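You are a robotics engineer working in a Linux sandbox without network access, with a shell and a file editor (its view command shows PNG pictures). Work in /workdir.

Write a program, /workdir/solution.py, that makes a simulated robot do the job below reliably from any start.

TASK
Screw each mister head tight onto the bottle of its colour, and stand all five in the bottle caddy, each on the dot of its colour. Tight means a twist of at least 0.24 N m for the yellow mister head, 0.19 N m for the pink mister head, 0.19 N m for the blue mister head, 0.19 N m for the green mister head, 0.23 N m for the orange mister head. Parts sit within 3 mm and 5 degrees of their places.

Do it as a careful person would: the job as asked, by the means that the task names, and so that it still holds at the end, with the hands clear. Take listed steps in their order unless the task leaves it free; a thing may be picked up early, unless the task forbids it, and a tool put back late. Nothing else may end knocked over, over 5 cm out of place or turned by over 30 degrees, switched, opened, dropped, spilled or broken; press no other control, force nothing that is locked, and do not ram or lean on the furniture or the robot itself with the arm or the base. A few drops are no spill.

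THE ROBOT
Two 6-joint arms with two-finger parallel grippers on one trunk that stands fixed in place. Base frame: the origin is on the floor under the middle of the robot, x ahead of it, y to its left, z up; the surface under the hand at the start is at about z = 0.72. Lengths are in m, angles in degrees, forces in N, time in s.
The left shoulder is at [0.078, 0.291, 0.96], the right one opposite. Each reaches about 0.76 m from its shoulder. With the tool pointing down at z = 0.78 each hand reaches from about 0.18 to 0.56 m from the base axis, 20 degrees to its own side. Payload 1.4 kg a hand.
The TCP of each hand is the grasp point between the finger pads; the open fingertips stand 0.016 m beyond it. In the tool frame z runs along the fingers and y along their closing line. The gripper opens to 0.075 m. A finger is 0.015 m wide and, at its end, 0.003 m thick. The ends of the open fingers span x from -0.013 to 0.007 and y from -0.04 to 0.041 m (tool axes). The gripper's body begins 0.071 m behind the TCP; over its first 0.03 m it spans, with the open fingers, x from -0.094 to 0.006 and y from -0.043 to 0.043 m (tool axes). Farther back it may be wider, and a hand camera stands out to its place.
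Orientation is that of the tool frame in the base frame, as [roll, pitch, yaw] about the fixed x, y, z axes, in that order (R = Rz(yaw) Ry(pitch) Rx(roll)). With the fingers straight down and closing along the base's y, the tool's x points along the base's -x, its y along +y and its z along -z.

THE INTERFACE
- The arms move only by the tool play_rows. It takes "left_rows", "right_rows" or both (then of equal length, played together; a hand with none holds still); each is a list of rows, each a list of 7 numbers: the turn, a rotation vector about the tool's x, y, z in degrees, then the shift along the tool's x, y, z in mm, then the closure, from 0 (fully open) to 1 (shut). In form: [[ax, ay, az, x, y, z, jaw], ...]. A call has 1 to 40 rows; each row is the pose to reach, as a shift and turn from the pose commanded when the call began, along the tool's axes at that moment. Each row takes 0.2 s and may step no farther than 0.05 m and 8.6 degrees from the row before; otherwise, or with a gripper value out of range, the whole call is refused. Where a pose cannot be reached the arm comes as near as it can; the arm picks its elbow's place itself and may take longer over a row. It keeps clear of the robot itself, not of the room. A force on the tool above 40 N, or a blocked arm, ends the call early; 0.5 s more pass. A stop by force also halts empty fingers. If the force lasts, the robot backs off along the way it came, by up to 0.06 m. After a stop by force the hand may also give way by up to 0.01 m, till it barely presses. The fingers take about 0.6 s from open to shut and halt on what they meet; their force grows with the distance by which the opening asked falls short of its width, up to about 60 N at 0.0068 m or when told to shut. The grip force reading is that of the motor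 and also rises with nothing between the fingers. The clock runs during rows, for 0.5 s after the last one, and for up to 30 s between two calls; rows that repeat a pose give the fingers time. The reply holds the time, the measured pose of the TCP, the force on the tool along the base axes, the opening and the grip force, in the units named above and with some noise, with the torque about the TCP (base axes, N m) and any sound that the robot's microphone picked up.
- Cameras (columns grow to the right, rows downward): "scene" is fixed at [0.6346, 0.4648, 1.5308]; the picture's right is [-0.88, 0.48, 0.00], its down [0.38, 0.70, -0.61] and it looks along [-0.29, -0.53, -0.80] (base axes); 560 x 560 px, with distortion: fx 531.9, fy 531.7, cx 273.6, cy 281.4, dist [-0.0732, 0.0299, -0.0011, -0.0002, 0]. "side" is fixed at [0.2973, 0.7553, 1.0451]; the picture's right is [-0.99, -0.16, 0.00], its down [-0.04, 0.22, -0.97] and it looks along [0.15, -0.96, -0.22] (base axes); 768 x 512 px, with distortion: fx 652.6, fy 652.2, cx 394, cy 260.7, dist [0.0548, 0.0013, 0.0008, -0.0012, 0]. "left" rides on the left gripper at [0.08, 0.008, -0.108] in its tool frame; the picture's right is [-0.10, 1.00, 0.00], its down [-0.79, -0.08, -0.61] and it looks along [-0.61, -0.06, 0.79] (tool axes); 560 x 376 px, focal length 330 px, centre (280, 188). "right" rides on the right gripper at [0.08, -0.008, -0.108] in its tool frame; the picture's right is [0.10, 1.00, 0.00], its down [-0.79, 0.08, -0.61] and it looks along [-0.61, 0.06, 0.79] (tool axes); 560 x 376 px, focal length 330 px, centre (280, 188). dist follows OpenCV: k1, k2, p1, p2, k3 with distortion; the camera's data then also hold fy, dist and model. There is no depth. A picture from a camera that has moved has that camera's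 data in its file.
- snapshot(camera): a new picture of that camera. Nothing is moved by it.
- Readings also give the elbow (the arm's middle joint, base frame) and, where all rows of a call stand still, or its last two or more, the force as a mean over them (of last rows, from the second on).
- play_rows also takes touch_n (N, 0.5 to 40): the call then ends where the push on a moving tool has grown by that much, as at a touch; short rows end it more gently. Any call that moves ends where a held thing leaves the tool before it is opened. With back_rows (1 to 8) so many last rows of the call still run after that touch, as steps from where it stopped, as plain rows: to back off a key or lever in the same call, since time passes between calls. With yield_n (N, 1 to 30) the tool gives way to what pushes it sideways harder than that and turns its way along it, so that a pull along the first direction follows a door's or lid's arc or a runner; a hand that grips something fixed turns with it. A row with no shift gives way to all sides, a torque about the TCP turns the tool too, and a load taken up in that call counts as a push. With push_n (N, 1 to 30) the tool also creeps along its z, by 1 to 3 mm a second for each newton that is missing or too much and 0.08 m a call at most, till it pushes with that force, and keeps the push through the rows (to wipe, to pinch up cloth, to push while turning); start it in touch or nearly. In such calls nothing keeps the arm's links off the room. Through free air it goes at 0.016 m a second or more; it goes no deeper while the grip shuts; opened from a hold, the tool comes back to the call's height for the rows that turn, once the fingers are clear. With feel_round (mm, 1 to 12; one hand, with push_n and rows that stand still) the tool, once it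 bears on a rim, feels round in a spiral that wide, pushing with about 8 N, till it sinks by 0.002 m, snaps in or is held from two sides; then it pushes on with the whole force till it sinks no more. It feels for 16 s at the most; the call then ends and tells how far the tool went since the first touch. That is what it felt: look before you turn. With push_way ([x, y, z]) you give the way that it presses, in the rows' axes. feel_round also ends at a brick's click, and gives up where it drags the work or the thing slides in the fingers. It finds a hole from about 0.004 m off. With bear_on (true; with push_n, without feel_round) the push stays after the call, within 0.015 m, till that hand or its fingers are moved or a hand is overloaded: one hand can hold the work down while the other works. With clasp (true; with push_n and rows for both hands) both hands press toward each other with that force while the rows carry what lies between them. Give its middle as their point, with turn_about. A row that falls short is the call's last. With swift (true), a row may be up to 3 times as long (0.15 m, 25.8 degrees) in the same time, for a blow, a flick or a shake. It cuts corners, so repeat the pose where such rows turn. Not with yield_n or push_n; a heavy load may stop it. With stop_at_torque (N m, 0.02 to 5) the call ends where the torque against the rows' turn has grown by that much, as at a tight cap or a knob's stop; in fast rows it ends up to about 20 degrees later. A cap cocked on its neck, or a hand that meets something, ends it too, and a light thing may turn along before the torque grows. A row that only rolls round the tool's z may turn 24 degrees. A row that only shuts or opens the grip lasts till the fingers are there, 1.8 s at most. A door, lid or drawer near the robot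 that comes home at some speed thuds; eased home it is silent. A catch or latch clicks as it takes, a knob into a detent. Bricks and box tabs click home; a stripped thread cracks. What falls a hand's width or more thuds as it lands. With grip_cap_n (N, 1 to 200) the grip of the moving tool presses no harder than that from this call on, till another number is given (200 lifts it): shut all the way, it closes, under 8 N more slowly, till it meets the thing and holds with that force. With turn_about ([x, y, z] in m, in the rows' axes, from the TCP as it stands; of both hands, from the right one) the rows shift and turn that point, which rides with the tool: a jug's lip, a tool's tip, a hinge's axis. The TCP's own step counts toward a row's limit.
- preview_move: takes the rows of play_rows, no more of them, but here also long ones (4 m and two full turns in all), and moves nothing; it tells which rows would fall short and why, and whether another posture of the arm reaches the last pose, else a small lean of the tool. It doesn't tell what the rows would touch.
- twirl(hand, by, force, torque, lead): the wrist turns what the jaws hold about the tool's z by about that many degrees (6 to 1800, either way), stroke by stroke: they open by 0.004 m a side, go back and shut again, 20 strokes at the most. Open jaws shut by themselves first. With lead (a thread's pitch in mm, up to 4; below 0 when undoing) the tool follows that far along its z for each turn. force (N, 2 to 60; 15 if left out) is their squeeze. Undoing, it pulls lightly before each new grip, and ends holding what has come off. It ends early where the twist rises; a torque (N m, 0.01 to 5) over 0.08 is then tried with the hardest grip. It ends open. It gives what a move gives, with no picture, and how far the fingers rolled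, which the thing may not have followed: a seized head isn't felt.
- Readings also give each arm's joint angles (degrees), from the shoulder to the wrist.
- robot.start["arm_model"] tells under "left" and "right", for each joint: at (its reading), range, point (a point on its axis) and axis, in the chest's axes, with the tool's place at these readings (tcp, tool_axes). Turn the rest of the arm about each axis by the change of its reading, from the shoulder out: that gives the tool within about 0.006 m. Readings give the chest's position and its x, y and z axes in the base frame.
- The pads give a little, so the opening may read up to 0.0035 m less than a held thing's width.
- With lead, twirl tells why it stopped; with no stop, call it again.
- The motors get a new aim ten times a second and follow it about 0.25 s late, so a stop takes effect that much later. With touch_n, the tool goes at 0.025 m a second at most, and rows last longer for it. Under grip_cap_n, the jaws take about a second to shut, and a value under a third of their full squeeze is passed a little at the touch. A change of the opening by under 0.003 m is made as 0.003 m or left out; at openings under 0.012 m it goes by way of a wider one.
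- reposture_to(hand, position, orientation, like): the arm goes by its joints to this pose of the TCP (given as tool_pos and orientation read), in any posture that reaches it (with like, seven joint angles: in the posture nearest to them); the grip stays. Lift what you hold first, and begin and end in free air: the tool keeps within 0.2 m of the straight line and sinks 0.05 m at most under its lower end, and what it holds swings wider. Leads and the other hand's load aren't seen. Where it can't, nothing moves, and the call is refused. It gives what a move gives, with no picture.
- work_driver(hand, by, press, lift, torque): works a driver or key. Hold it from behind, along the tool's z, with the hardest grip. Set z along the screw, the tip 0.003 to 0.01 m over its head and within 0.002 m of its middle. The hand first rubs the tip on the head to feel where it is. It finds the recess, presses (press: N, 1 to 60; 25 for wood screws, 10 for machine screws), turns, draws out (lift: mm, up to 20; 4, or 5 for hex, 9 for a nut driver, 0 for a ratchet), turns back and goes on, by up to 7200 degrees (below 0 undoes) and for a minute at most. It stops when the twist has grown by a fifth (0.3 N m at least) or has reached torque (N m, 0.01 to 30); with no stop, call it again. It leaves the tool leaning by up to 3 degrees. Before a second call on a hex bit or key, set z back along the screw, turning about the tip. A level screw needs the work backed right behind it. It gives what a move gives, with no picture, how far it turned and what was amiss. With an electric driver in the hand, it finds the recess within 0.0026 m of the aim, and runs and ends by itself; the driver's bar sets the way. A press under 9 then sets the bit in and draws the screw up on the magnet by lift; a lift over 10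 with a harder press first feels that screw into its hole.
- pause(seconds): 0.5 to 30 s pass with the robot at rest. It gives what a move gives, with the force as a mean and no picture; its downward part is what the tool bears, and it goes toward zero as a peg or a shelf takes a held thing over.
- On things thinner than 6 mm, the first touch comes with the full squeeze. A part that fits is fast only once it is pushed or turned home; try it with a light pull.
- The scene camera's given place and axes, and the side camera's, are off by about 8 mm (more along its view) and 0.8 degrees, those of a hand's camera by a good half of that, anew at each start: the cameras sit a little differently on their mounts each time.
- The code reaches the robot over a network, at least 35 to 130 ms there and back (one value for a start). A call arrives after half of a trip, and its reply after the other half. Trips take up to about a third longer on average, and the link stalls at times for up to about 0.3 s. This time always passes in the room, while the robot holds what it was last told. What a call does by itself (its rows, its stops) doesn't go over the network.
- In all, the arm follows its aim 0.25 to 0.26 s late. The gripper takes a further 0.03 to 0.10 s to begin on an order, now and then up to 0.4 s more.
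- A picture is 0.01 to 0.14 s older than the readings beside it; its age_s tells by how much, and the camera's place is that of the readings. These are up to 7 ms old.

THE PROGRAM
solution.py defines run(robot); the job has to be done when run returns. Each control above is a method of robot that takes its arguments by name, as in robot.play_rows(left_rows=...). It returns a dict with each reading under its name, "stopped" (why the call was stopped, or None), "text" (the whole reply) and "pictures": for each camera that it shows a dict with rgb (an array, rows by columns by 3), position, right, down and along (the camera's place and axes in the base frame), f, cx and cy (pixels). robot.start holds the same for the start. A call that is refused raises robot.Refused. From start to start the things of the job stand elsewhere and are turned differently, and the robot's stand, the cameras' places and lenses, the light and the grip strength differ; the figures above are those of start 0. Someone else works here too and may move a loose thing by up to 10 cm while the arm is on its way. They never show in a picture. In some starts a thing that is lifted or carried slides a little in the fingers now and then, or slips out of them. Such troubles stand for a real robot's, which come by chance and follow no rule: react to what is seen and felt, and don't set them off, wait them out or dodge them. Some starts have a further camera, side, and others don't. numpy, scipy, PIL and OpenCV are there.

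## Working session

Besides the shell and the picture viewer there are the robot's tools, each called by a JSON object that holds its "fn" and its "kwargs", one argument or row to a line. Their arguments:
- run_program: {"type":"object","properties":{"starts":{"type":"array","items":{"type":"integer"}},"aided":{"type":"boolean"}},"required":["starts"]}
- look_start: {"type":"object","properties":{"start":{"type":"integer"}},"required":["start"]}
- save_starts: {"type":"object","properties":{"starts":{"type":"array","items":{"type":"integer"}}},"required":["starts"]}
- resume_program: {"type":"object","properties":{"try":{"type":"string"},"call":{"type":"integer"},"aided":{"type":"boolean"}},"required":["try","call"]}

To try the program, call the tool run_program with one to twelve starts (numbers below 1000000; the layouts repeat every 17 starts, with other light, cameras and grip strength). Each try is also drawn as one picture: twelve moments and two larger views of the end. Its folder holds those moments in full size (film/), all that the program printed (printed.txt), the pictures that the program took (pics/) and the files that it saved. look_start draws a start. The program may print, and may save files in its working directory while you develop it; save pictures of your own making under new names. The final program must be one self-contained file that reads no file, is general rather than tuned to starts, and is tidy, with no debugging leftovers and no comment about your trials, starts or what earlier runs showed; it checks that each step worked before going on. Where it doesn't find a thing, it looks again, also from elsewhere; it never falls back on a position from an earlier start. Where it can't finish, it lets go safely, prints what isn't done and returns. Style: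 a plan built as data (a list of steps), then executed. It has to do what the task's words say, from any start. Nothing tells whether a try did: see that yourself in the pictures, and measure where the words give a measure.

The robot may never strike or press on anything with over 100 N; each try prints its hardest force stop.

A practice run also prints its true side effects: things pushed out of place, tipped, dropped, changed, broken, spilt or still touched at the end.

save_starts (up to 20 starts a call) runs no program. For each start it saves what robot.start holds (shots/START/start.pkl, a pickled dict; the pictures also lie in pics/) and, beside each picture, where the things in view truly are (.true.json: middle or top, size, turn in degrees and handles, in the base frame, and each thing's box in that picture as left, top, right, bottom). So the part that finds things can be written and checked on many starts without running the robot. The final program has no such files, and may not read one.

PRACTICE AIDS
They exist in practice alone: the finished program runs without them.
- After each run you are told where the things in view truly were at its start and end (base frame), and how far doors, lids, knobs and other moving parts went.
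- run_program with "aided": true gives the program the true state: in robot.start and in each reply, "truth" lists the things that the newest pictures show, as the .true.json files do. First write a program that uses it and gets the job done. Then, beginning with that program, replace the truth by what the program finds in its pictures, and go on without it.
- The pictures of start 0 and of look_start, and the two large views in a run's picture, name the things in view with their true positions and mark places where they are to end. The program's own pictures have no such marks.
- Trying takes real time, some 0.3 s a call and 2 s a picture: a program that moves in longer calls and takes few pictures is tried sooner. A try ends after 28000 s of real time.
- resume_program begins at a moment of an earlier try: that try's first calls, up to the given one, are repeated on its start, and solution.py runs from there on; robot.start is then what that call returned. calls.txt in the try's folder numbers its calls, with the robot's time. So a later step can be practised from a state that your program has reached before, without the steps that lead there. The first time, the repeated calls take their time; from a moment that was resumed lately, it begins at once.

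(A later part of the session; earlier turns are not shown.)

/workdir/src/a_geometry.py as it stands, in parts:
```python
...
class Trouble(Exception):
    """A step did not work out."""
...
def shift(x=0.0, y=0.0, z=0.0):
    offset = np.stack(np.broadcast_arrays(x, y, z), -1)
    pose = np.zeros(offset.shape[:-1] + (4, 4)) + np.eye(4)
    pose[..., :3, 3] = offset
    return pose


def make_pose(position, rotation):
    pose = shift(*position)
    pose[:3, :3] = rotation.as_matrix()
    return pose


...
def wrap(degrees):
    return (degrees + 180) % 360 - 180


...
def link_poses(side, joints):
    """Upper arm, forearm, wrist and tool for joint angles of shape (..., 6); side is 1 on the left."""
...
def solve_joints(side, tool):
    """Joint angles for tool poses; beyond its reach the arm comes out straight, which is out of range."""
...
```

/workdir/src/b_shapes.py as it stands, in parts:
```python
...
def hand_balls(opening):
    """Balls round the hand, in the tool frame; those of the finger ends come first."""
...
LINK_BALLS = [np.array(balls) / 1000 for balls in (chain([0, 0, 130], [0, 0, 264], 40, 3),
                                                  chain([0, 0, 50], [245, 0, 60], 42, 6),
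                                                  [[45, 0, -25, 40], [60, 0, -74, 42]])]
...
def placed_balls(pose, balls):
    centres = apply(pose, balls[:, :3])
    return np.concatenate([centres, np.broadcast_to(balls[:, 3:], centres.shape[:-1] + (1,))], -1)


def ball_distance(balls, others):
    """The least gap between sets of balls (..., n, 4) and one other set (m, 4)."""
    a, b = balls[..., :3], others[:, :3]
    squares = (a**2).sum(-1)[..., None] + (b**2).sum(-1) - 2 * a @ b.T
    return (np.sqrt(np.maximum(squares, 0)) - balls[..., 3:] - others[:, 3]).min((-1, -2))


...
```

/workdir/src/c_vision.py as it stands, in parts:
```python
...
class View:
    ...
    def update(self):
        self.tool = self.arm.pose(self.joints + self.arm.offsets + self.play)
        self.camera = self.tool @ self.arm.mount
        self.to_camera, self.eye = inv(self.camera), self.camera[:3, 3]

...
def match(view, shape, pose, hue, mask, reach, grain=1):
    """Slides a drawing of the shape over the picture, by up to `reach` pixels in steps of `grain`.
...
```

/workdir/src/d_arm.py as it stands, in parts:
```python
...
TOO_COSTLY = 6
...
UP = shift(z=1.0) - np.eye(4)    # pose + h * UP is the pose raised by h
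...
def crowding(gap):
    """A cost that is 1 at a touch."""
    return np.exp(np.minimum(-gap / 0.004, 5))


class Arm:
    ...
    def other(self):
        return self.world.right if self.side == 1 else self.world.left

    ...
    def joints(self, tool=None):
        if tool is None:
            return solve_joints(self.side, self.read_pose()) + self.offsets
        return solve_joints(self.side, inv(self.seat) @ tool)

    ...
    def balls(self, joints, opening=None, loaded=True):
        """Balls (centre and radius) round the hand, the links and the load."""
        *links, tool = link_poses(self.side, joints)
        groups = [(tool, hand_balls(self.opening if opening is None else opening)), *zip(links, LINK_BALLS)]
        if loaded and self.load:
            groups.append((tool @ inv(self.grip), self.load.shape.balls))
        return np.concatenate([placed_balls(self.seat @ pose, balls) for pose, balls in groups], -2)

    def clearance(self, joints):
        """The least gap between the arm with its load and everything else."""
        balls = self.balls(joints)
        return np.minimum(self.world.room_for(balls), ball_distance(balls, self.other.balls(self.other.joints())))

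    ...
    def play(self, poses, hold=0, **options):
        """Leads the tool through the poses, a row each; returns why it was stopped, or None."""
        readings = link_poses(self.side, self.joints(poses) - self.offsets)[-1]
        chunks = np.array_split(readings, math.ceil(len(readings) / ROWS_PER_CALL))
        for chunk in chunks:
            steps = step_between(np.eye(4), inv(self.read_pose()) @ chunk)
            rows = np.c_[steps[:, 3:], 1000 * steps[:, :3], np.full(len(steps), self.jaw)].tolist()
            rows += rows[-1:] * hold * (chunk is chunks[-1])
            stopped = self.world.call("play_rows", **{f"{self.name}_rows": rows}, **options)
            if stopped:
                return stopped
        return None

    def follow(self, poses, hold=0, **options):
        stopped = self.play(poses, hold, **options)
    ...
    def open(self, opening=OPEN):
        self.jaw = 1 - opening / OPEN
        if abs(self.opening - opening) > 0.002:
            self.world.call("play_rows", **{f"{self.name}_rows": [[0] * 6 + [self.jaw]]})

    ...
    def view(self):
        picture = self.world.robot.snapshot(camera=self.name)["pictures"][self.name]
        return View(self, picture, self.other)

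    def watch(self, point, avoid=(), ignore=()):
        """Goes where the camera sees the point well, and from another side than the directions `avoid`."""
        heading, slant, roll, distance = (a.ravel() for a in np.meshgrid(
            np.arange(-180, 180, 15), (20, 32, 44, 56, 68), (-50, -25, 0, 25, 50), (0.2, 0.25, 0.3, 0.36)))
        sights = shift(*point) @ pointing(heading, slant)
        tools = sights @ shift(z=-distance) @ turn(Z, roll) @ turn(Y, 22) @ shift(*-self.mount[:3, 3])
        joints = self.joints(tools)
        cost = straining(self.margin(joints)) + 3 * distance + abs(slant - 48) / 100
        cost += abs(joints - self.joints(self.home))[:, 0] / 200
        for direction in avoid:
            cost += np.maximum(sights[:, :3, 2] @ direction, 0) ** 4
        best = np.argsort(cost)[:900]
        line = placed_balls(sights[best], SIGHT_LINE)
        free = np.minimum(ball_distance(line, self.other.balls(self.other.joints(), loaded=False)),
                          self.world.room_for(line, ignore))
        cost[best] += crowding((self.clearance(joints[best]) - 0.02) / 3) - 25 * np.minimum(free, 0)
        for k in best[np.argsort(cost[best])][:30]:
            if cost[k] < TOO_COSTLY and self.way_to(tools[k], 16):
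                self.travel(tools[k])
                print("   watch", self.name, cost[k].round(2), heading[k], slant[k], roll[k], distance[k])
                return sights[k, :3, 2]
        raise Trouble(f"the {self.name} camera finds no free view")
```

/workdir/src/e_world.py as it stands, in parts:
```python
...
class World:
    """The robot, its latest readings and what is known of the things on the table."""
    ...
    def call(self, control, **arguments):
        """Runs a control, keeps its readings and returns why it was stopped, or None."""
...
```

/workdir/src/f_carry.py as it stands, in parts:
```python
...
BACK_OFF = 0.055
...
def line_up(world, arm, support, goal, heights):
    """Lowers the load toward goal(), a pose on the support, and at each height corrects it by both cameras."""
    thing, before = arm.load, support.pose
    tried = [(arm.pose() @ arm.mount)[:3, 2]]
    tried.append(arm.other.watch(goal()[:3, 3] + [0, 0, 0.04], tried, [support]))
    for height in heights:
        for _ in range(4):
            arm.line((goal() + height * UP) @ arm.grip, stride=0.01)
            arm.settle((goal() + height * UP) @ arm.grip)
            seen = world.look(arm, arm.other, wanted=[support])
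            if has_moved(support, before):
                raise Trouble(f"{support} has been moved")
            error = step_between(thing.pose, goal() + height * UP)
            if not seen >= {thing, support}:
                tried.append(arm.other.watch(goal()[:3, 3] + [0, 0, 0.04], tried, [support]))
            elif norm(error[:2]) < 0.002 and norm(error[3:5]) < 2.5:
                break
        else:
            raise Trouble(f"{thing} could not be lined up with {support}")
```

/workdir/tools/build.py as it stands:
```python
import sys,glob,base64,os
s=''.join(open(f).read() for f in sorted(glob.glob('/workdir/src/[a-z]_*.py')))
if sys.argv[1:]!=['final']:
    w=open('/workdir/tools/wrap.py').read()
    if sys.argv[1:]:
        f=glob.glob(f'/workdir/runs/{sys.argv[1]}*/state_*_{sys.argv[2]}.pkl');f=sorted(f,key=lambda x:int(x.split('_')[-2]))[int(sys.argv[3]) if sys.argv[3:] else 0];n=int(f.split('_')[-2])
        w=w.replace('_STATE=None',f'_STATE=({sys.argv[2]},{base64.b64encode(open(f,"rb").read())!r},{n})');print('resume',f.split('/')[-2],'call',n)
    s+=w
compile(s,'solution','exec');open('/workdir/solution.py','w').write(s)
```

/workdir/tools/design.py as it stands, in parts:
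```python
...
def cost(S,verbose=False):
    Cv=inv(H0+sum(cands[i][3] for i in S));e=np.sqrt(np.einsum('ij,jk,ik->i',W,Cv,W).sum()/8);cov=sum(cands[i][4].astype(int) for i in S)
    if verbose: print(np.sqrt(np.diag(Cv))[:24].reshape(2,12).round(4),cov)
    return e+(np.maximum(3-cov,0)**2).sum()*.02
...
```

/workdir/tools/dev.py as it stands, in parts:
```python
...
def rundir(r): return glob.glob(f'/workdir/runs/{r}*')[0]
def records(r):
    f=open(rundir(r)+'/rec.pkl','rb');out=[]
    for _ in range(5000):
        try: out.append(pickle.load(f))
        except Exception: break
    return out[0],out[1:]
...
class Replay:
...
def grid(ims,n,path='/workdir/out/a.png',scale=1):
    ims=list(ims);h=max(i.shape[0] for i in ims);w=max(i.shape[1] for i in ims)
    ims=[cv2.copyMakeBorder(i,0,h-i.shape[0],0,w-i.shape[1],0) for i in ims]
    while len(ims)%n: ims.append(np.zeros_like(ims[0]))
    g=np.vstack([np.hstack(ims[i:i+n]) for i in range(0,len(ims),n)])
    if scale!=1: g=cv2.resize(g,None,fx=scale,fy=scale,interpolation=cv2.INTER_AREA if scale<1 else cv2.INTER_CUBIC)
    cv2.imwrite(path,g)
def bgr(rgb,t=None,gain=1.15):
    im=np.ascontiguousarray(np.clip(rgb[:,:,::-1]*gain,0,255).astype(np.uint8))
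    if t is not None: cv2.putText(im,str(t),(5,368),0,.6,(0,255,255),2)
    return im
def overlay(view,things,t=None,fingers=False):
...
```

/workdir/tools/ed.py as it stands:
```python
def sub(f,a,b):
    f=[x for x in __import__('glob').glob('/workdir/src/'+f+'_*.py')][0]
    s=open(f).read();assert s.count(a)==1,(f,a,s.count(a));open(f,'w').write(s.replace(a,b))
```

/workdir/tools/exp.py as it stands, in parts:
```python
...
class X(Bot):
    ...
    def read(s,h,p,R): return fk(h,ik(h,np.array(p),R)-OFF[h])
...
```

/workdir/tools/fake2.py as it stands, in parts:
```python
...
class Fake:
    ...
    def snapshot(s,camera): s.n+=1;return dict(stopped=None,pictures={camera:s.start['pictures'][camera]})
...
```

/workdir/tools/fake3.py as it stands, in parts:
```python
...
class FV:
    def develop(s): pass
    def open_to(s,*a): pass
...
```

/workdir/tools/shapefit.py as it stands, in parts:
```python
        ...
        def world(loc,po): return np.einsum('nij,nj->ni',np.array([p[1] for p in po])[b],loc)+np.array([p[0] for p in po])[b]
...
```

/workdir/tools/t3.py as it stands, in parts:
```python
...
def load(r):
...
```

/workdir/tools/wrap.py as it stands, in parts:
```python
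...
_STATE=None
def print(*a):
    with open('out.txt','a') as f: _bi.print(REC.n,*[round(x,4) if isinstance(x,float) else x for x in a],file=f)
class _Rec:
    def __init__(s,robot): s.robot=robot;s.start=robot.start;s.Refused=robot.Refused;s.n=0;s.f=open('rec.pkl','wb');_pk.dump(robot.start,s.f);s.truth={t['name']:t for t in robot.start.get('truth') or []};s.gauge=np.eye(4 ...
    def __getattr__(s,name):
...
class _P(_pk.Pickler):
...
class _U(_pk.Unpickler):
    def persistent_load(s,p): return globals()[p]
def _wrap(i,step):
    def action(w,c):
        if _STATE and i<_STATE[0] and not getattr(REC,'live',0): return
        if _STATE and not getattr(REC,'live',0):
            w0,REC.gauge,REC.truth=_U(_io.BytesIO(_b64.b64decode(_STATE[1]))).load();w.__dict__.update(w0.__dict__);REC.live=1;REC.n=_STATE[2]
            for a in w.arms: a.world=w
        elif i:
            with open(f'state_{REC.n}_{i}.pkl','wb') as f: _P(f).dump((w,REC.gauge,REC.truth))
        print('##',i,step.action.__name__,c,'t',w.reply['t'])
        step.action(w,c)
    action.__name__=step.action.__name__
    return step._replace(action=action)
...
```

View /workdir/start0/pics/000_scene.png

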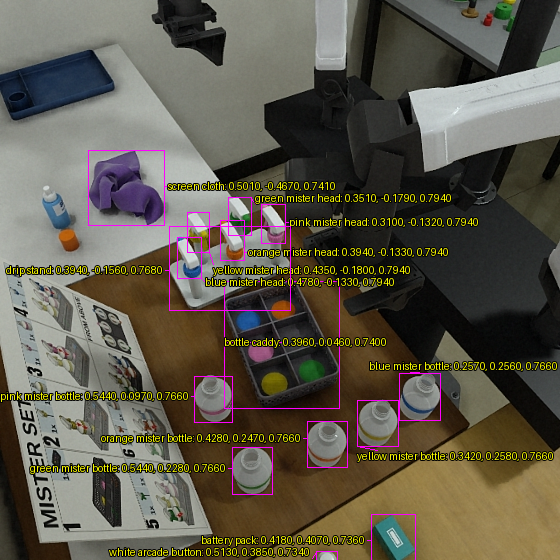

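```bash
cd /workdir; cat > tools/t9.py <<'EOF'
exec(open('/workdir/tools/dev.py').read())
def gap(r):
    B=[]
    for h,s in(('left',1),('right',-1)):
        T=make_pose(r[h+'_tool_pos'],Rotation.from_euler('xyz',r[h+'_orientation'],True));q=solve_joints(s,T)
        *links,tool=link_poses(s,q)
        B.append(np.concatenate([placed_balls(p,b) for p,b in [(tool,hand_balls(r[h+'_gripper_width'])),*zip(links,LINK_BALLS)]]))
    D=norm(B[0][:,None,:3]-B[1][None,:,:3],axis=2)-B[0][:,None,3]-B[1][None,:,3]
    i,j=np.unravel_index(D.argmin(),D.shape)
    return round(D.min()*1000,1),i,j,len(B[0]),B[0][i],B[1][j]
for run in sys.argv[1:]:
    st,R=records(run)
    for n,(nm,k,r) in enumerate(R):
        if nm=='snapshot' or 'left_tool_pos' not in r: continue
        g=gap(r)
        if g[0]<45 or 'far as' in r['text']: print(run,n+1,*g,[l[:200] for l in r['text'].split('\n') if 'far as' in l])
EOF
timeout 100 python tools/t9.py 013 011 | awk 'NR<60'; python - <<'EOF'
exec(open('/workdir/tools/dev.py').read())
for i,b in enumerate(hand_balls(.018)): print(i,(b*1000).round(),end='; ')
EOF
```

```text
013 60 40.5 0 26 53 [0.2726 0.0848 0.9424 0.01  ] [0.2533 0.0386 0.983  0.014 ] []
013 61 35.2 0 26 53 [0.2726 0.0848 0.9423 0.01  ] [0.2536 0.0398 0.9756 0.014 ] []
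013 64 35.6 0 26 53 [0.2726 0.0848 0.9423 0.01  ] [0.2542 0.039  0.9757 0.014 ] []
013 65 37.2 0 26 53 [0.2726 0.0848 0.9423 0.01  ] [0.2518 0.0366 0.9738 0.014 ] []
013 66 36.7 0 26 53 [0.2726 0.0848 0.9423 0.01  ] [0.253  0.0379 0.9754 0.014 ] []
013 69 4.8 26 52 53 [0.3129 0.1011 0.9929 0.014 ] [0.2692 0.0799 1.0296 0.042 ] []
013 70 2.7 26 52 53 [0.3129 0.101  0.9929 0.014 ] [0.2703 0.0781 1.0263 0.042 ] []
013 73 -1.8 25 52 53 [0.298  0.1118 0.9851 0.014 ] [0.2702 0.0806 1.0195 0.042 ] ['right hand out of reach, approached as far as the arm can: row 2 (row 2: the arm would meet the other arm; short by 0.006 m and 0.0 degrees)']
013 74 -2.2 25 52 53 [0.298  0.1118 0.9851 0.014 ] [0.2702 0.0802 1.0187 0.042 ] ['right hand out of reach, approached as far as the arm can: row 1 (row 1: the arm would meet the other arm; short by 0.003 m and 0.0 degrees)']
013 75 -2.2 25 52 53 [0.298  0.1118 0.9851 0.014 ] [0.2701 0.0802 1.0186 0.042 ] ['right hand out of reach, approached as far as the arm can: row 2 (row 2: the arm would meet the other arm; short by 0.005 m and 0.0 degrees)']
013 76 -2.1 25 52 53 [0.298  0.1118 0.9851 0.014 ] [0.2701 0.0801 1.0186 0.042 ] ['right hand out of reach, approached as far as the arm can: row 1 (row 1: the arm would meet the other arm; short by 0.003 m and 0.0 degrees)']
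013 77 -2.1 25 52 53 [0.298  0.1118 0.985  0.014 ] [0.2701 0.0801 1.0185 0.042 ] ['right hand out of reach, approached as far as the arm can: row 2 (row 2: the arm would meet the other arm; short by 0.004 m and 0.0 degrees)']
0 [ -3. -11.   7.  10.]; 1 [ -6. -12.  -8.  12.]; 2 [-3. 11.  7. 10.]; 3 [-6. 12. -8. 12.]; 4 [ -44.    0. -166.   33.]; 5 [ -44.    0. -138.   33.]; 6 [ -44.    0. -110.   33.]; 7 [ -10.    0. -128.    9.]; 8 [  11.    0. -128.    9.]; 9 [  32.    0. -128.    9.]; 10 [  54.    0. -128.    9.]; 11 [  75.    0. -128.    9.]; 12 [  95.    0. -128.   21.]; 13 [-78. -32. -82.  21.]; 14 [-78.   0. -82.  21.]; 15 [-78.  32. -82.  21.]; 16 [-44. -32. -82.  21.]; 17 [-44.   0. -82.  21.]; 18 [-44.  32. -82.  21.]; 19 [-10. -32. -82.  21.]; 20 [-10.   0. -82.  21.]; 21 [-10.  32. -82.  21.]; 22 [ -4. -15. -26.  13.]; 23 [-24. -15. -26.  13.]; 24 [ -4. -19. -45.  14.]; 25 [-24. -19. -45.  14.]; 26 [-44. -19. -45.  14.]; 27 [ -4. -20. -61.  14.]; 28 [-24. -20. -61.  14.]; 29 [-44. -20. -61.  14.]; 30 [-64. -20. -61.  14.]; 31 [-84. -20. -61.  14.]; 32 [ -4.  15. -26.  13.]; 33 [-24.  15. -26.  13.]; 34 [ -4.  19. -45.  14.]; 35 [-24.  19. -45.  14.]; 36 [-44.  19. -45.  14.]; 37 [ -4.  20. -61.  14.]; 38 [-24.  20. -61.  14.]; 39 [-44.  20. -61.  14.]; 40 [-64.  20. -61.  14.]; 41 [-84.  20. -61.  14.]; Traceback (most recent call last):
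  File "/workdir/tools/t9.py", line 12, in <module>
    st,R=records(run)
         ~~~~~~~^^^^^
  File "<string>", line 8, in records
FileNotFoundError: [Errno 2] No such file or directory: '/workdir/runs/011_start0/rec.pkl'
```

```bash
cd /workdir; cat > /tmp/e.py <<'EOF'
exec(open('/workdir/tools/ed.py').read())
sub('d','''    def watch(self, point, avoid=(), ignore=()):
        """Goes where the camera sees the point well, and from another side than the directions `avoid`."""
''','''    def watch(self, point, avoid=(), ignore=(), passing=None):
        """Goes where the camera sees the point well, and from another side than the directions `avoid`.

        It leaves room for the other hand to come to the poses `passing`.
        """
''')
sub('d','''        cost[best] += crowding((self.clearance(joints[best]) - 0.02) / 3) - 25 * np.minimum(free, 0)
''','''        gap = self.clearance(joints[best])
        for pose in () if passing is None else passing:
            gap = np.minimum(gap, ball_distance(self.balls(joints[best]), self.other.balls(self.other.joints(pose))))
        cost[best] += crowding((gap - 0.02) / 3) - 25 * np.minimum(free, 0) + TOO_COSTLY * (gap < 0.012)
''')
sub('d','''        if stopped:
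            raise Trouble(f"the {self.name} arm was stopped: {stopped}")
''','''        if stopped:
            raise Trouble(f"the {self.name} arm was stopped: {stopped}")
        if "would meet the other arm" in self.world.reply["text"]:
            raise Trouble(f"the {self.name} arm found the other one in its way")
''')
sub('f','''    tried = [(arm.pose() @ arm.mount)[:3, 2]]
    tried.append(arm.other.watch(goal()[:3, 3] + [0, 0, 0.04], tried, [support]))
    for height in heights:
''','''    tried = [(arm.pose() @ arm.mount)[:3, 2]]

    def watch():
        tool = goal() @ arm.grip
        passing = [tool, tool + heights[0] / 2 * UP, tool + heights[0] * UP, tool @ shift(z=-BACK_OFF)]
        tried.append(arm.other.watch(goal()[:3, 3] + [0, 0, 0.04], tried, [support], passing))

    watch()
    for height in heights:
''')
sub('f','''                tried.append(arm.other.watch(goal()[:3, 3] + [0, 0, 0.04], tried, [support]))
            elif''','''                watch()
            elif''')
EOF
python /tmp/e.py && timeout 500 python tools/fake3.py 0 2 5 && python tools/build.py 013 2
```

```text
0 calls 322 rows 2466 pics 111 cpu 27 
     bL0/0:0.0 hR0/0:0.2 mR*0/0:0.0 mL0/0:0.0 
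     bL20/0:0.1 hR0/0:0.1 mR*0/0:0.0 mL10/0:0.1 
     bL0/0:0.0 hR20/-25:0.2 mR*0/0:0.0 mR*0/0:0.2 
     bL0/0:0.0 hR0/0:0.1 mR*0/0:0.0 mL0/0:0.0 
     bL0/0:0.0 hR10/0:0.1 mR*0/0:0.0 mR*0/0:0.1
2 calls 329 rows 2529 pics 112 cpu 32 
     bL0/0:0.0 hR20/-25:0.4 mR*0/0:0.0 mL0/0:0.0 
     bL30/0:0.2 hR0/0:0.1 mR*0/0:0.0 mL10/0:0.1 
     bL0/0:0.0 hR30/-25:0.5 mR*0/0:0.0 mR*0/0:0.1 
     bL20/0:0.1 hR0/0:0.1 mR*0/0:0.0 mL0/0:0.0 
     bL0/0:0.0 hR20/-25:0.2 mR*0/0:0.0 mR*0/0:0.0
5 calls 323 rows 2484 pics 110 cpu 23 
     bL0/0:0.0 hR30/-25:0.3 mR*0/0:0.0 mL0/0:0.0 
     bL0/0:0.0 hR10/0:0.1 mR*0/0:0.0 mR*0/0:0.5 
     bL0/0:0.0 hR50/0:0.6 mR*0/0:0.0 mR*0/0:0.1 
     bL0/0:0.0 [hover m1 c15] hR0/0:0.1 mR*0/0:0.0 mL0/0:0.0 
     bL0/0:0.0 hR20/-25:0.2 mR*0/0:0.0 mR*0/0:0.0 [hover m1 c8]
resume 013_start0 call 50
```

{"fn": "resume_program", "kwargs": {
  "try": "013_start0",
  "call": 50,
  "aided": true
}}

```text
start 0: the program ran to its end; ended at 98 s after 0 calls; force stops 0; side effects: none; picture: runs/014_start0/film.png
truly, at the start (base frame, m): bottle caddy middle [0.396, 0.046, 0.74], turned -99.0 degrees; yellow mister bottle middle [0.342, 0.258, 0.766], turned -99.0 degrees; pink mister bottle middle [0.544, 0.097, 0.766], turned -114.0 degrees; blue mister bottle middle [0.257, 0.256, 0.766], turned -94.0 degrees; green mister bottle middle [0.544, 0.228, 0.766], turned -100.0 degrees; orange mister bottle middle [0.428, 0.247, 0.766], turned -102.0 degrees; yellow mister head middle [0.435, -0.18, 0.794], turned -90.0 degrees; pink mister head middle [0.31, -0.132, 0.794], turned 90.0 degrees; blue mister head middle [0.478, -0.133, 0.794], turned 90.0 degrees; green mister head middle [0.351, -0.179, 0.794], turned -90.0 degrees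; orange mister head middle [0.394, -0.133, 0.794], turned 90.0 degrees; screen cloth middle [0.501, -0.467, 0.741], its own corners [[0.494, -0.351, 0.721], [0.483, -0.453, 0.721], [0.431, -0.604, 0.721], [0.548, -0.413, 0.747]], 26% lying open; battery pack middle [0.418, 0.407, 0.736], turned -90.0 degrees; white arcade button middle [0.513, 0.385, 0.734], turned -90.0 degrees; drip stand middle [0.394, -0.156, 0.768], turned -90.0 degrees; blue arcade button middle [0.483, 0.445, 0.734], turned -90.0 degrees
truly, at the end (base frame, m): bottle caddy middle [0.396, 0.046, 0.74], turned -99.0 degrees; yellow mister bottle middle [0.269, -0.002, 0.766], turned -82.0 degrees; pink mister bottle middle [0.544, 0.097, 0.766], turned -114.0 degrees; blue mister bottle middle [0.257, 0.256, 0.766], turned -94.0 degrees; green mister bottle middle [0.544, 0.228, 0.766], turned -100.0 degrees; orange mister bottle middle [0.428, 0.247, 0.766], turned -102.0 degrees; yellow mister head middle [0.435, -0.18, 0.794], turned -90.0 degrees; pink mister head middle [0.31, -0.132, 0.794], turned 90.0 degrees; blue mister head middle [0.478, -0.133, 0.794], turned 90.0 degrees; green mister head middle [0.351, -0.179, 0.794], turned -90.0 degrees; orange mister head middle [0.394, -0.133, 0.794], turned 90.0 degrees; drip stand middle [0.394, -0.156, 0.768], turned -90.0 degrees; screen cloth middle [0.501, -0.467, 0.741], its own corners [[0.494, -0.351, 0.721], [0.483, -0.453, 0.721], [0.431, -0.604, 0.721], [0.548, -0.413, 0.747]], 26% lying open; mister leaflet middle [0.717, 0.058, 0.853], turned -93.0 degrees
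```

```bash
cd /workdir; cat runs/014_start0/out.txt; cat runs/014_start0/printed.txt
```

```text
0 Traceback (most recent call last):
  File "solution.py", line 1498, in run
    try: _run(REC)
         ~~~~^^^^^
  File "solution.py", line 1412, in run
    world = World(robot)
  File "solution.py", line 910, in __init__
    self.left, self.right = Arm(self, "left"), Arm(self, "right")
                                               ~~~^^^^^^^^^^^^^^^
  File "solution.py", line 691, in __init__
    self.given_mount = inv(self.read_pose()) @ camera_pose(world.reply["pictures"][name])
                                                           ~~~~~~~~~~~~~~~~~~~~~~~^^^^^^
KeyError: 'right'

0 calls 0 real 0 cpu 1
```

```bash
cd /workdir; python - <<'EOF'
s=open('tools/wrap.py').read()
a=s.index("def _wrap(i,step):");b=s.index("        print('##'")
s=s[:a]+'''if _STATE:
    def _init(w,robot):
        w0,REC.gauge,REC.truth=_U(_io.BytesIO(_b64.b64decode(_STATE[1]))).load();w.__dict__.update(w0.__dict__);REC.n=_STATE[2]
        for a in w.arms: a.world=w
    World.__init__=_init
def _wrap(i,step):
    def action(w,c):
        if _STATE and i<_STATE[0] and not getattr(REC,'live',0): return
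        REC.live=1
        if i:
            with open(f'state_{REC.n}_{i}.pkl','wb') as f: _P(f).dump((w,REC.gauge,REC.truth))
'''+s[b:]
open('tools/wrap.py','w').write(s)
EOF
python tools/build.py 013 2
```

```text
resume 013_start0 call 50
```

{"fn": "resume_program", "kwargs": {
  "try": "013_start0",
  "call": 50,
  "aided": true
}}

```text
start 0: the program ran to its end; ended at 550 s after 280 calls; force stops 0; side effects: none; picture: runs/015_start0/film.png
truly, at the start (base frame, m): bottle caddy middle [0.396, 0.046, 0.74], turned -99.0 degrees; yellow mister bottle middle [0.342, 0.258, 0.766], turned -99.0 degrees; pink mister bottle middle [0.544, 0.097, 0.766], turned -114.0 degrees; blue mister bottle middle [0.257, 0.256, 0.766], turned -94.0 degrees; green mister bottle middle [0.544, 0.228, 0.766], turned -100.0 degrees; orange mister bottle middle [0.428, 0.247, 0.766], turned -102.0 degrees; yellow mister head middle [0.435, -0.18, 0.794], turned -90.0 degrees; pink mister head middle [0.31, -0.132, 0.794], turned 90.0 degrees; blue mister head middle [0.478, -0.133, 0.794], turned 90.0 degrees; green mister head middle [0.351, -0.179, 0.794], turned -90.0 degrees; orange mister head middle [0.394, -0.133, 0.794], turned 90.0 degrees; screen cloth middle [0.501, -0.467, 0.741], its own corners [[0.494, -0.351, 0.721], [0.483, -0.453, 0.721], [0.431, -0.604, 0.721], [0.548, -0.413, 0.747]], 26% lying open; battery pack middle [0.418, 0.407, 0.736], turned -90.0 degrees; white arcade button middle [0.513, 0.385, 0.734], turned -90.0 degrees; drip stand middle [0.394, -0.156, 0.768], turned -90.0 degrees; blue arcade button middle [0.483, 0.445, 0.734], turned -90.0 degrees
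truly, at the end (base frame, m): bottle caddy middle [0.396, 0.046, 0.74], turned -99.0 degrees; yellow mister bottle middle [0.44, 0.109, 0.77], turned 17.0 degrees; pink mister bottle middle [0.43, 0.041, 0.77], turned 173.0 degrees; blue mister bottle middle [0.257, 0.256, 0.766], turned -94.0 degrees; green mister bottle middle [0.544, 0.228, 0.766], turned -100.0 degrees; orange mister bottle middle [0.428, 0.247, 0.766], turned -102.0 degrees; yellow mister head middle [0.447, 0.119, 0.795], turned -120.0 degrees; pink mister head middle [0.441, 0.034, 0.795], turned 150.0 degrees; blue mister head middle [0.478, -0.133, 0.794], turned 90.0 degrees; green mister head middle [0.351, -0.179, 0.794], turned -90.0 degrees; orange mister head middle [0.394, -0.133, 0.794], turned 90.0 degrees; battery pack middle [0.418, 0.407, 0.736], turned -90.0 degrees; white arcade button middle [0.513, 0.385, 0.734], turned -90.0 degrees; screen cloth middle [0.501, -0.467, 0.741], its own corners [[0.494, -0.351, 0.721], [0.483, -0.453, 0.721], [0.431, -0.604, 0.721], [0.548, -0.413, 0.747]], 26% lying open; drip stand middle [0.394, -0.156, 0.768], turned -90.0 degrees
```

```bash
cd /workdir; cat runs/015_start0/out.txt
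```

```text
50 ## 0 survey None t 97.7
82 survey err [0.4 0.2 0.8 0.3 0.5 0.2 0.4 0.3 1.2 0.3 0.8]
82 survey 11 [ 1.2  1.6 -3.2  2.2 -4.   4.2  5. ] [-1.9 -0.7  0.4  3.8 -3.2 -3.  -5.1]
82 ## 1 bring_bottle yellow t 144.8
86    grasp l ye-b d[0.8 0. 0. ] tilt 0.0 e[0.8 -0.2 -0.2] T0
91    carry left  pitch 0 twist 0 cost 0.00 w 0.0307 goal [ 0.271 -0.   ] heading 15
93    set_down l ye-b* d[-0.3 0.7 0.8] tilt 0.5 e[0.2 -0.1 0.6] T0
101    set_down l ye-b d[0.1 0.6 0. ] tilt 0.0 e[-0.5 -0.8 -0.2] T0
101 ## 2 seat_head yellow t 179.9
105    grasp r ye-h d[2.1 -0.6 0.2] tilt 0.5 e[1.9 -2.7 0.2] T0
109    carry right  pitch 0 twist 0 cost 0.12 w 0.0182 goal [0.271 0.   ] heading 140
112    watch left 1.37 -60 68 -50 0.36
116    line_up rl ye-b d[-0.3 -0.1 0. ] tilt 0.0 e[-0.8 -1. -0.2] T0 | ye-h* d[0.5 0.5 -0.5] tilt 0.2 e[0.2 -0.4 -0.6] T0
120    line_up rl ye-b d[0.1 0.1 0. ] tilt 0.0 e[-0.6 -0.9 -0.2] T0 | ye-h* d[0.4 -0.7 0.5] tilt 0.1 e[-0.1 -0.5 -0.3] T0
125    seat_head rl ye-h* d[0. -0.3 0.2] tilt 0.4 e[-1. 0.4 -0.5] T0
125 ## 3 start_thread yellow t 220.0
131    lift check 0.5979 0.0525
131 ## 4 tighten yellow t 233.0
131    carry right held pitch 1 twist 0 cost 0.01 w 0.0182 goal [0.273 0.005] heading -50
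137    tighten lr ye-m* d[-2.3 1.4 -0.7] tilt 46.5 e[0.7 -1. -0.6] e[0.4 -0.9 -0.1] T47
144    stopped: stopped in row 11 (right hand): the torque grew by the amount asked; the commanded pose is now the measured on
144    stroke 358.8492 -0.2375
145    proof 0.1719 -0.107
146    proof 0.4007 -0.288
147    proof 0.486 -0.4302
148    proof 0.7256 -0.6861
151 ## 5 stand_in_caddy yellow t 271.2
153    set_down r ye-m* d[-0.2 0.2 -0.2] tilt 0.6 e[1. 0.2 -0. ] e[1.7 -0.5 -0.7] T1
159    set_down r ye-m d[-0.6 -0.6 0. ] tilt 0.0 e[0. -0.1 -0.2] e[0.6 -0.6 -1. ] T0
163    grasp l ye-m d[0.9 0.7 0. ] tilt 0.0 e[0.9 0.6 -0.2] e[1.5 0.2 -1. ] T0
167    carry left  pitch 0 twist 0 cost 0.01 w 0.0182 goal [0.441 0.113] heading -120
169    watch right 1.61 60 56 50 0.36
172    line_up lr -c d[0.1 -0.5 -0. ] e[1.3 0.8 -0. ] | ye-m* d[-1.4 -0.3 0.5] tilt 0.8 e[1.2 0.2 -0.1] e[0.5 -0.6 -0.9] T1
178    line_up lr -c d[-0.2 0.1 0. ] e[1.1 0.8 -0. ] | ye-m* d[-0.3 0.2 -0.3] tilt 0.4 e[0.6 0.4 0.2] e[0.5 -0.1 -0.6] T0
187    stand_in_caddy lr 
187    off dot 0.0005
187 ## 6 bring_bottle pink t 323.0
191    grasp l pi-b d[0.3 2. -0. ] tilt 0.0 e[0.7 2.2 -0.2] T0
195    carry left  pitch 20 twist 0 cost 0.10 w 0.031 goal [ 0.271 -0.   ] heading -135
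197    set_down l pi-b* d[-2.5 -4.2 0.2] tilt 0.0 e[1.2 -0.1 -0.8] T0
203    set_down l pi-b d[1.3 0. -0. ] tilt 0.0 e[1. -0.4 -0.2] T0
203 ## 7 seat_head pink t 352.8
206    grasp r pi-h d[-2.1 -3.4 0.2] tilt 0.8 e[0.1 -0.9 1.1] T0
210    carry right  pitch 0 twist 0 cost 0.10 w 0.0182 goal [ 0.271 -0.001] heading 140
212    watch left 1.37 -60 68 -50 0.36
215    line_up rl pi-b d[-1.1 0.2 0. ] tilt 0.0 e[-1.1 -0.5 -0.2] T0 | pi-h* d[2. -0.1 -1.6] tilt 0.5 e[-0.4 0.2 -0.1] T0
221    line_up rl pi-b d[0.3 -0.3 0. ] tilt 0.0 e[-0.7 -0.8 -0.2] T0 | pi-h* d[-0. -0.1 -0.9] tilt 0.1 e[-0.5 -0.5 -0.2] T1
226    line_up rl pi-b d[0.7 -0.2 0. ] tilt 0.0 e[-0. -1. -0.2] T0 | pi-h* d[-0.1 0.3 0.7] tilt 0.4 e[-0.3 -0.9 -0.7] T1
230    seat_head rl pi-h* d[-0.3 0.5 0.3] tilt 0.5 e[-0.6 -0.2 -0.6] T1
230 ## 8 start_thread pink t 390.0
236    lift check 0.713 0.1172
236 ## 9 tighten pink t 402.9
236    carry right held pitch 1 twist 0 cost 0.01 w 0.0182 goal [0.27  0.001] heading -50
242    tighten lr pi-m* d[-3.1 0.3 -1.1] tilt 45.8 e[1. -0.5 -0.6] e[-0.1 -0.3 0.1] T46
247    stopped: stopped in row 12 (right hand): the torque grew by the amount asked; the commanded pose is now the measured on
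247    stroke 365.0637 -0.1266
248    proof 0.249 -0.1859
249    proof 0.4683 -0.4214
250    proof 0.6153 -0.5387
253 ## 10 stand_in_caddy pink t 439.3
256    set_down r pi-m* d[1.9 -0.6 -0.1] tilt 0.2 e[-1.2 -0.6 1.2] e[-1.9 0.3 0.4] T0
264    set_down r pi-m d[-1.2 0.5 0. ] tilt 0.0 e[-1.4 -0.3 -0.2] e[-2. -0.3 -1. ] T0
268    grasp l -c d[3.8 -1.6 -0. ] e[2.5 -1.4 -0. ] | bl-h d[1.4 -6. 0.1] tilt 0.6 e[1.9 -2.1 -0. ] T0 | pi-m d[2.1 -1.2 0. ] tilt 0.0 e[0.8 -1.5 -0.2] e[0.1 -1.5 -1. ] T0
271    carry left  pitch 10 twist 0 cost 0.09 w 0.0182 goal [0.428 0.046] heading -30
273    watch right 1.41 60 56 -50 0.3
276    line_up lr -c d[-2.7 2.4 -0. ] e[-0.1 1. -0. ] | bl-h d[-2.6 3.2 0.1] tilt 0.4 e[-0.5 1.2 0. ] T0 | pi-m* d[-1. 1.1 0. ] tilt 0.3 e[0.4 0.6 0.3] e[-0.3 0.4 -0.6] T0
281    line_up lr -c d[-0. 0.4 -0. ] e[-0.1 1.4 -0. ] | pi-m* d[-0.8 -0.3 -0.8] tilt 0.0 e[-0.1 1. -0.5] e[-0.8 1. -0.3] T0
287    line_up lr -c d[0.3 -0.7 -0. ] e[0.1 0.7 -0. ] | pi-m* d[0.4 0.3 -0.1] tilt 0.5 e[-0.2 0.7 0.1] e[-0.6 0.7 -0.8] T0
292    line_up lr -c d[-0.1 0. -0. ] e[0.1 0.7 -0. ] | pi-m* d[0.3 -0.3 0.4] tilt 0.3 e[-0.1 -0.1 -0.7] e[-0.7 1. -0.4] T0
299    stand_in_caddy lr 
299    off dot 0.0007
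299 ## 11 bring_bottle blue t 502.0
303    grasp l -c d[4.1 -1.2 -0. ] e[3.9 -0.9 -0. ] | bl-b UNSEEN
305    watch left 0.86 -60 44 -50 0.25
306    search l bl-b d[1.2 1.8 0. ] tilt 0.0 e[-0.7 2.4 -0.2] T0 | gr-b d[-3.5 2.1 -0. ] tilt 0.0 e[-3.1 3.5 -0.2] T0 | gr-h d[-1.6 7.6 0.1] tilt 0.6 e[-0.3 6.7 0.2] T0
309    grasp l bl-b UNSEEN | gr-b d[6.4 -4.4 -0. ] tilt 0.0 e[3.3 -0.9 -0.2] T0 | or-b d[3.6 -4. 0. ] tilt 0.0 e[2.3 -0.5 -0.2] T0 | pi-m d[3. -2.8 0. ] tilt 0.0 e[2.9 -3.2 -0.7] e[2.2 -2.3 -1.5] T0
311    watch left 0.86 -75 44 -50 0.25
312    search l bl-b d[-0.4 -0.3 0. ] tilt 0.0 e[-1.1 2. -0.2] T0 | or-b d[-3.9 3.7 -0. ] tilt 0.0 e[-1.6 3.2 -0.2] T0 | pi-m d[-4. 5.5 0. ] tilt 0.0 e[-1.1 2.3 -0.7] e[-1.9 2.9 -1.5] T0
315    grasp l bl-b UNSEEN | or-b d[3.7 -4. 0. ] tilt 0.0 e[2.1 -0.8 -0.2] T0
317    watch left 0.86 -75 44 -50 0.25
318    search l bl-b d[-0.1 -0.2 0. ] tilt 0.0 e[-1.2 1.8 -0.2] T0 | or-b d[-3.9 3.7 -0. ] tilt 0.0 e[-1.8 2.9 -0.2] T0
321    grasp l bl-b UNSEEN | or-b d[3.9 -4. 0. ] tilt 0.0 e[2.1 -1.1 -0.2] T0 | pi-m d[4. -5.9 0. ] tilt 0.0 e[2.8 -4.1 -0.7] e[2.1 -3.3 -1.5] T0
323    watch left 0.86 -75 44 -50 0.25
324    search l bl-b d[0.1 -0.1 0. ] tilt 0.0 e[-1. 1.7 -0.2] T0 | or-b d[-3.6 3.9 -0. ] tilt 0.0 e[-1.4 2.9 -0.2] T0 | pi-m d[-3.5 5.8 0. ] tilt 0.0 e[-0.7 1.7 -0.7] e[-1.5 2.2 -1.5] T0
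327    grasp l bl-b UNSEEN | or-b d[3.6 -2.3 0. ] tilt 0.0 e[2.2 0.5 -0.2] T0 | pi-m d[4.5 -3.9 0. ] tilt 0.0 e[3.8 -2.2 -0.7] e[3.1 -1.4 -1.5] T0
329    watch left 0.86 -75 44 -50 0.25
330    search l bl-b d[-0.1 -0.1 0. ] tilt 0.0 e[-1.2 1.7 -0.2] T0 | or-b d[-3.9 2.1 -0. ] tilt 0.0 e[-1.7 2.7 -0.2] T0 | pi-m d[-5. 3.8 0. ] tilt 0.0 e[-1.2 1.6 -0.7] e[-1.9 2.4 -1.5] T0
330 Traceback (most recent call last):
  File "solution.py", line 1501, in run
    try: _run(REC)
         ~~~~^^^^^
  File "solution.py", line 1414, in run
    step.action(world, step.colour)
    ~~~~~~~~~~~^^^^^^^^^^^^^^^^^^^^
  File "solution.py", line 1492, in action
    step.action(w,c)
    ~~~~~~~~~~~^^^^^
  File "solution.py", line 1244, in bring_bottle
    carry = pick_up(world, bottle, lambda: plan_carry(world.arms, bottle, standing(work_spot(world, bottle), ALL_YAWS)))
  File "solution.py", line 1472, in pick_up
    held=th.holder;c=_pu(w,th,plan);T=c.goal@c.grip@DOWN
                     ~~~^^^^^^^^^^^
  File "solution.py", line 1139, in pick_up
    carry = grasp(world, thing, plan)
  File "solution.py", line 1133, in grasp
    raise Trouble(f"{thing} could not be grasped")
<run_path>.Trouble: the blue bottle could not be grasped

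330 calls 330 real 334 cpu 53
```

```bash
cd /workdir; sed -i "s/getattr(REC,'live',0)/REC.live/; s/s.fresh=set()/s.live=0/" tools/wrap.py
cat > tools/pic.py <<'EOF'
# pic.py RUN OFFSET n n n : pictures of these calls
exec(open('/workdir/tools/dev.py').read())
st,R=records(sys.argv[1]);off=int(sys.argv[2]);ims=[]
for n in map(int,sys.argv[3:]):
    nm,k,r=R[n-1-off];assert nm=='snapshot',(n,nm)
    ims.append(bgr(r['pictures'][k['camera']]['rgb'],n))
grid(ims,min(2,len(ims)) if len(ims)<5 else 3,scale=1 if len(ims)<5 else .75)
EOF
python tools/pic.py 015 50 303 306 191 299
```

```text
(no output)
```

View /workdir/out/a.png

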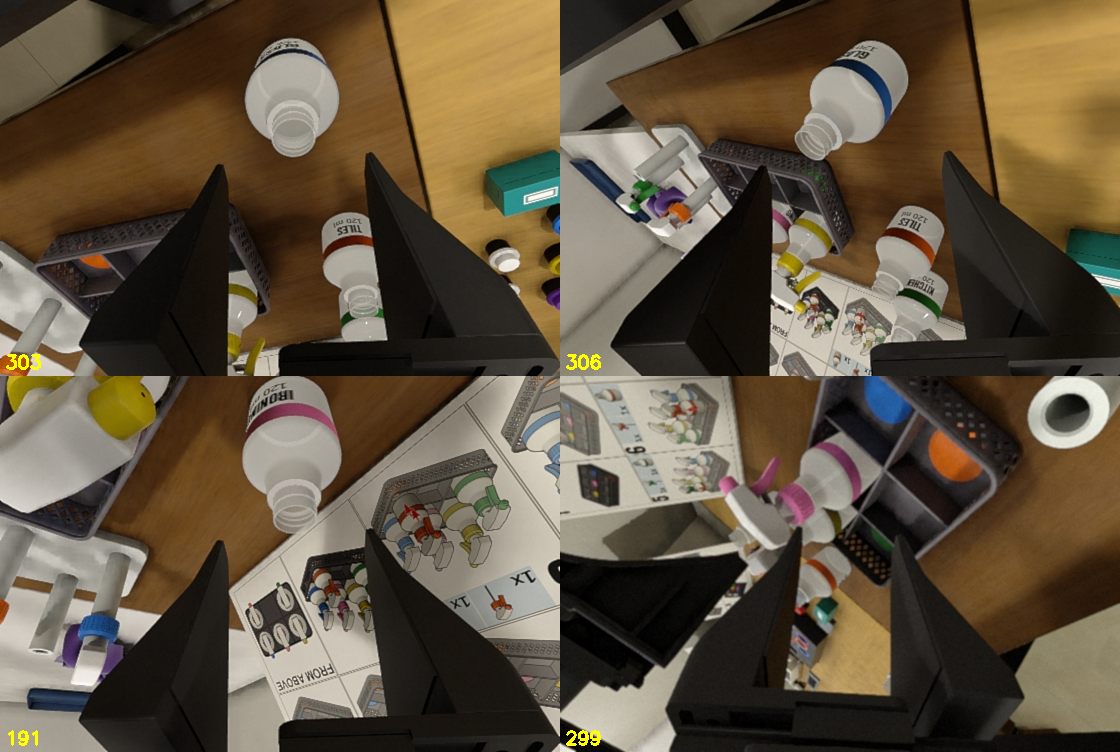

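```bash
cd /workdir; cat >> tools/dev.py <<'EOF'
class _U(pickle.Unpickler):
    def persistent_load(s,p): return None if p=='REC' else globals()[p]
def state(run,call,off=0):
    """world saved before a step at this call, with a robot that replays the record from there"""
    f=sorted(glob.glob(rundir(run)+f'/state_{call}_*.pkl'))[-1]
    w,gauge,truth=_U(open(f,'rb')).load();w.robot=Replay(run);w.robot.n=call-off;w.robot.truth=truth;w.gauge=gauge
    return w
def advance(w,to,off=0):
    """feed the recorded readings up to (not including) call `to`"""
    while w.robot.n<to-1-off:
        nm,k,r=w.robot.rec[w.robot.n]
        if nm=='snapshot': w.robot.snapshot(**k)
        else: w.call(nm,**k)
EOF
cat > /tmp/t.py <<'EOF'
exec(open('/workdir/tools/dev.py').read())
w=state('015',299,50);advance(w,303,50)
v=w.left.view();v.develop();b=w.things['bottle','blue']
print(match(v,b.shape,b.pose,'blue',v.open_to(b.pose[:3,3]),28,2))
m=lambda c:cv2.cvtColor((v.maps[c]*255).astype(np.uint8),cv2.COLOR_GRAY2BGR)
grid([overlay(v,[b])[20:170,220:380],m('blue')[20:170,220:380],m('white')[20:170,220:380]],3,scale=2.5)
EOF
python /tmp/t.py; cp out/a.png out/b.png; python - <<'EOF'
exec(open('/workdir/tools/dev.py').read())
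grid([cv2.imread(f'/workdir/shots/{k}/pics/000_scene.png') for k in range(17)],6,scale=.4)
EOF
```

```text
(0.2041664868593216, array([-0.    ,  0.    ,  0.0402]), array([291.3553,  98.3537]))
```

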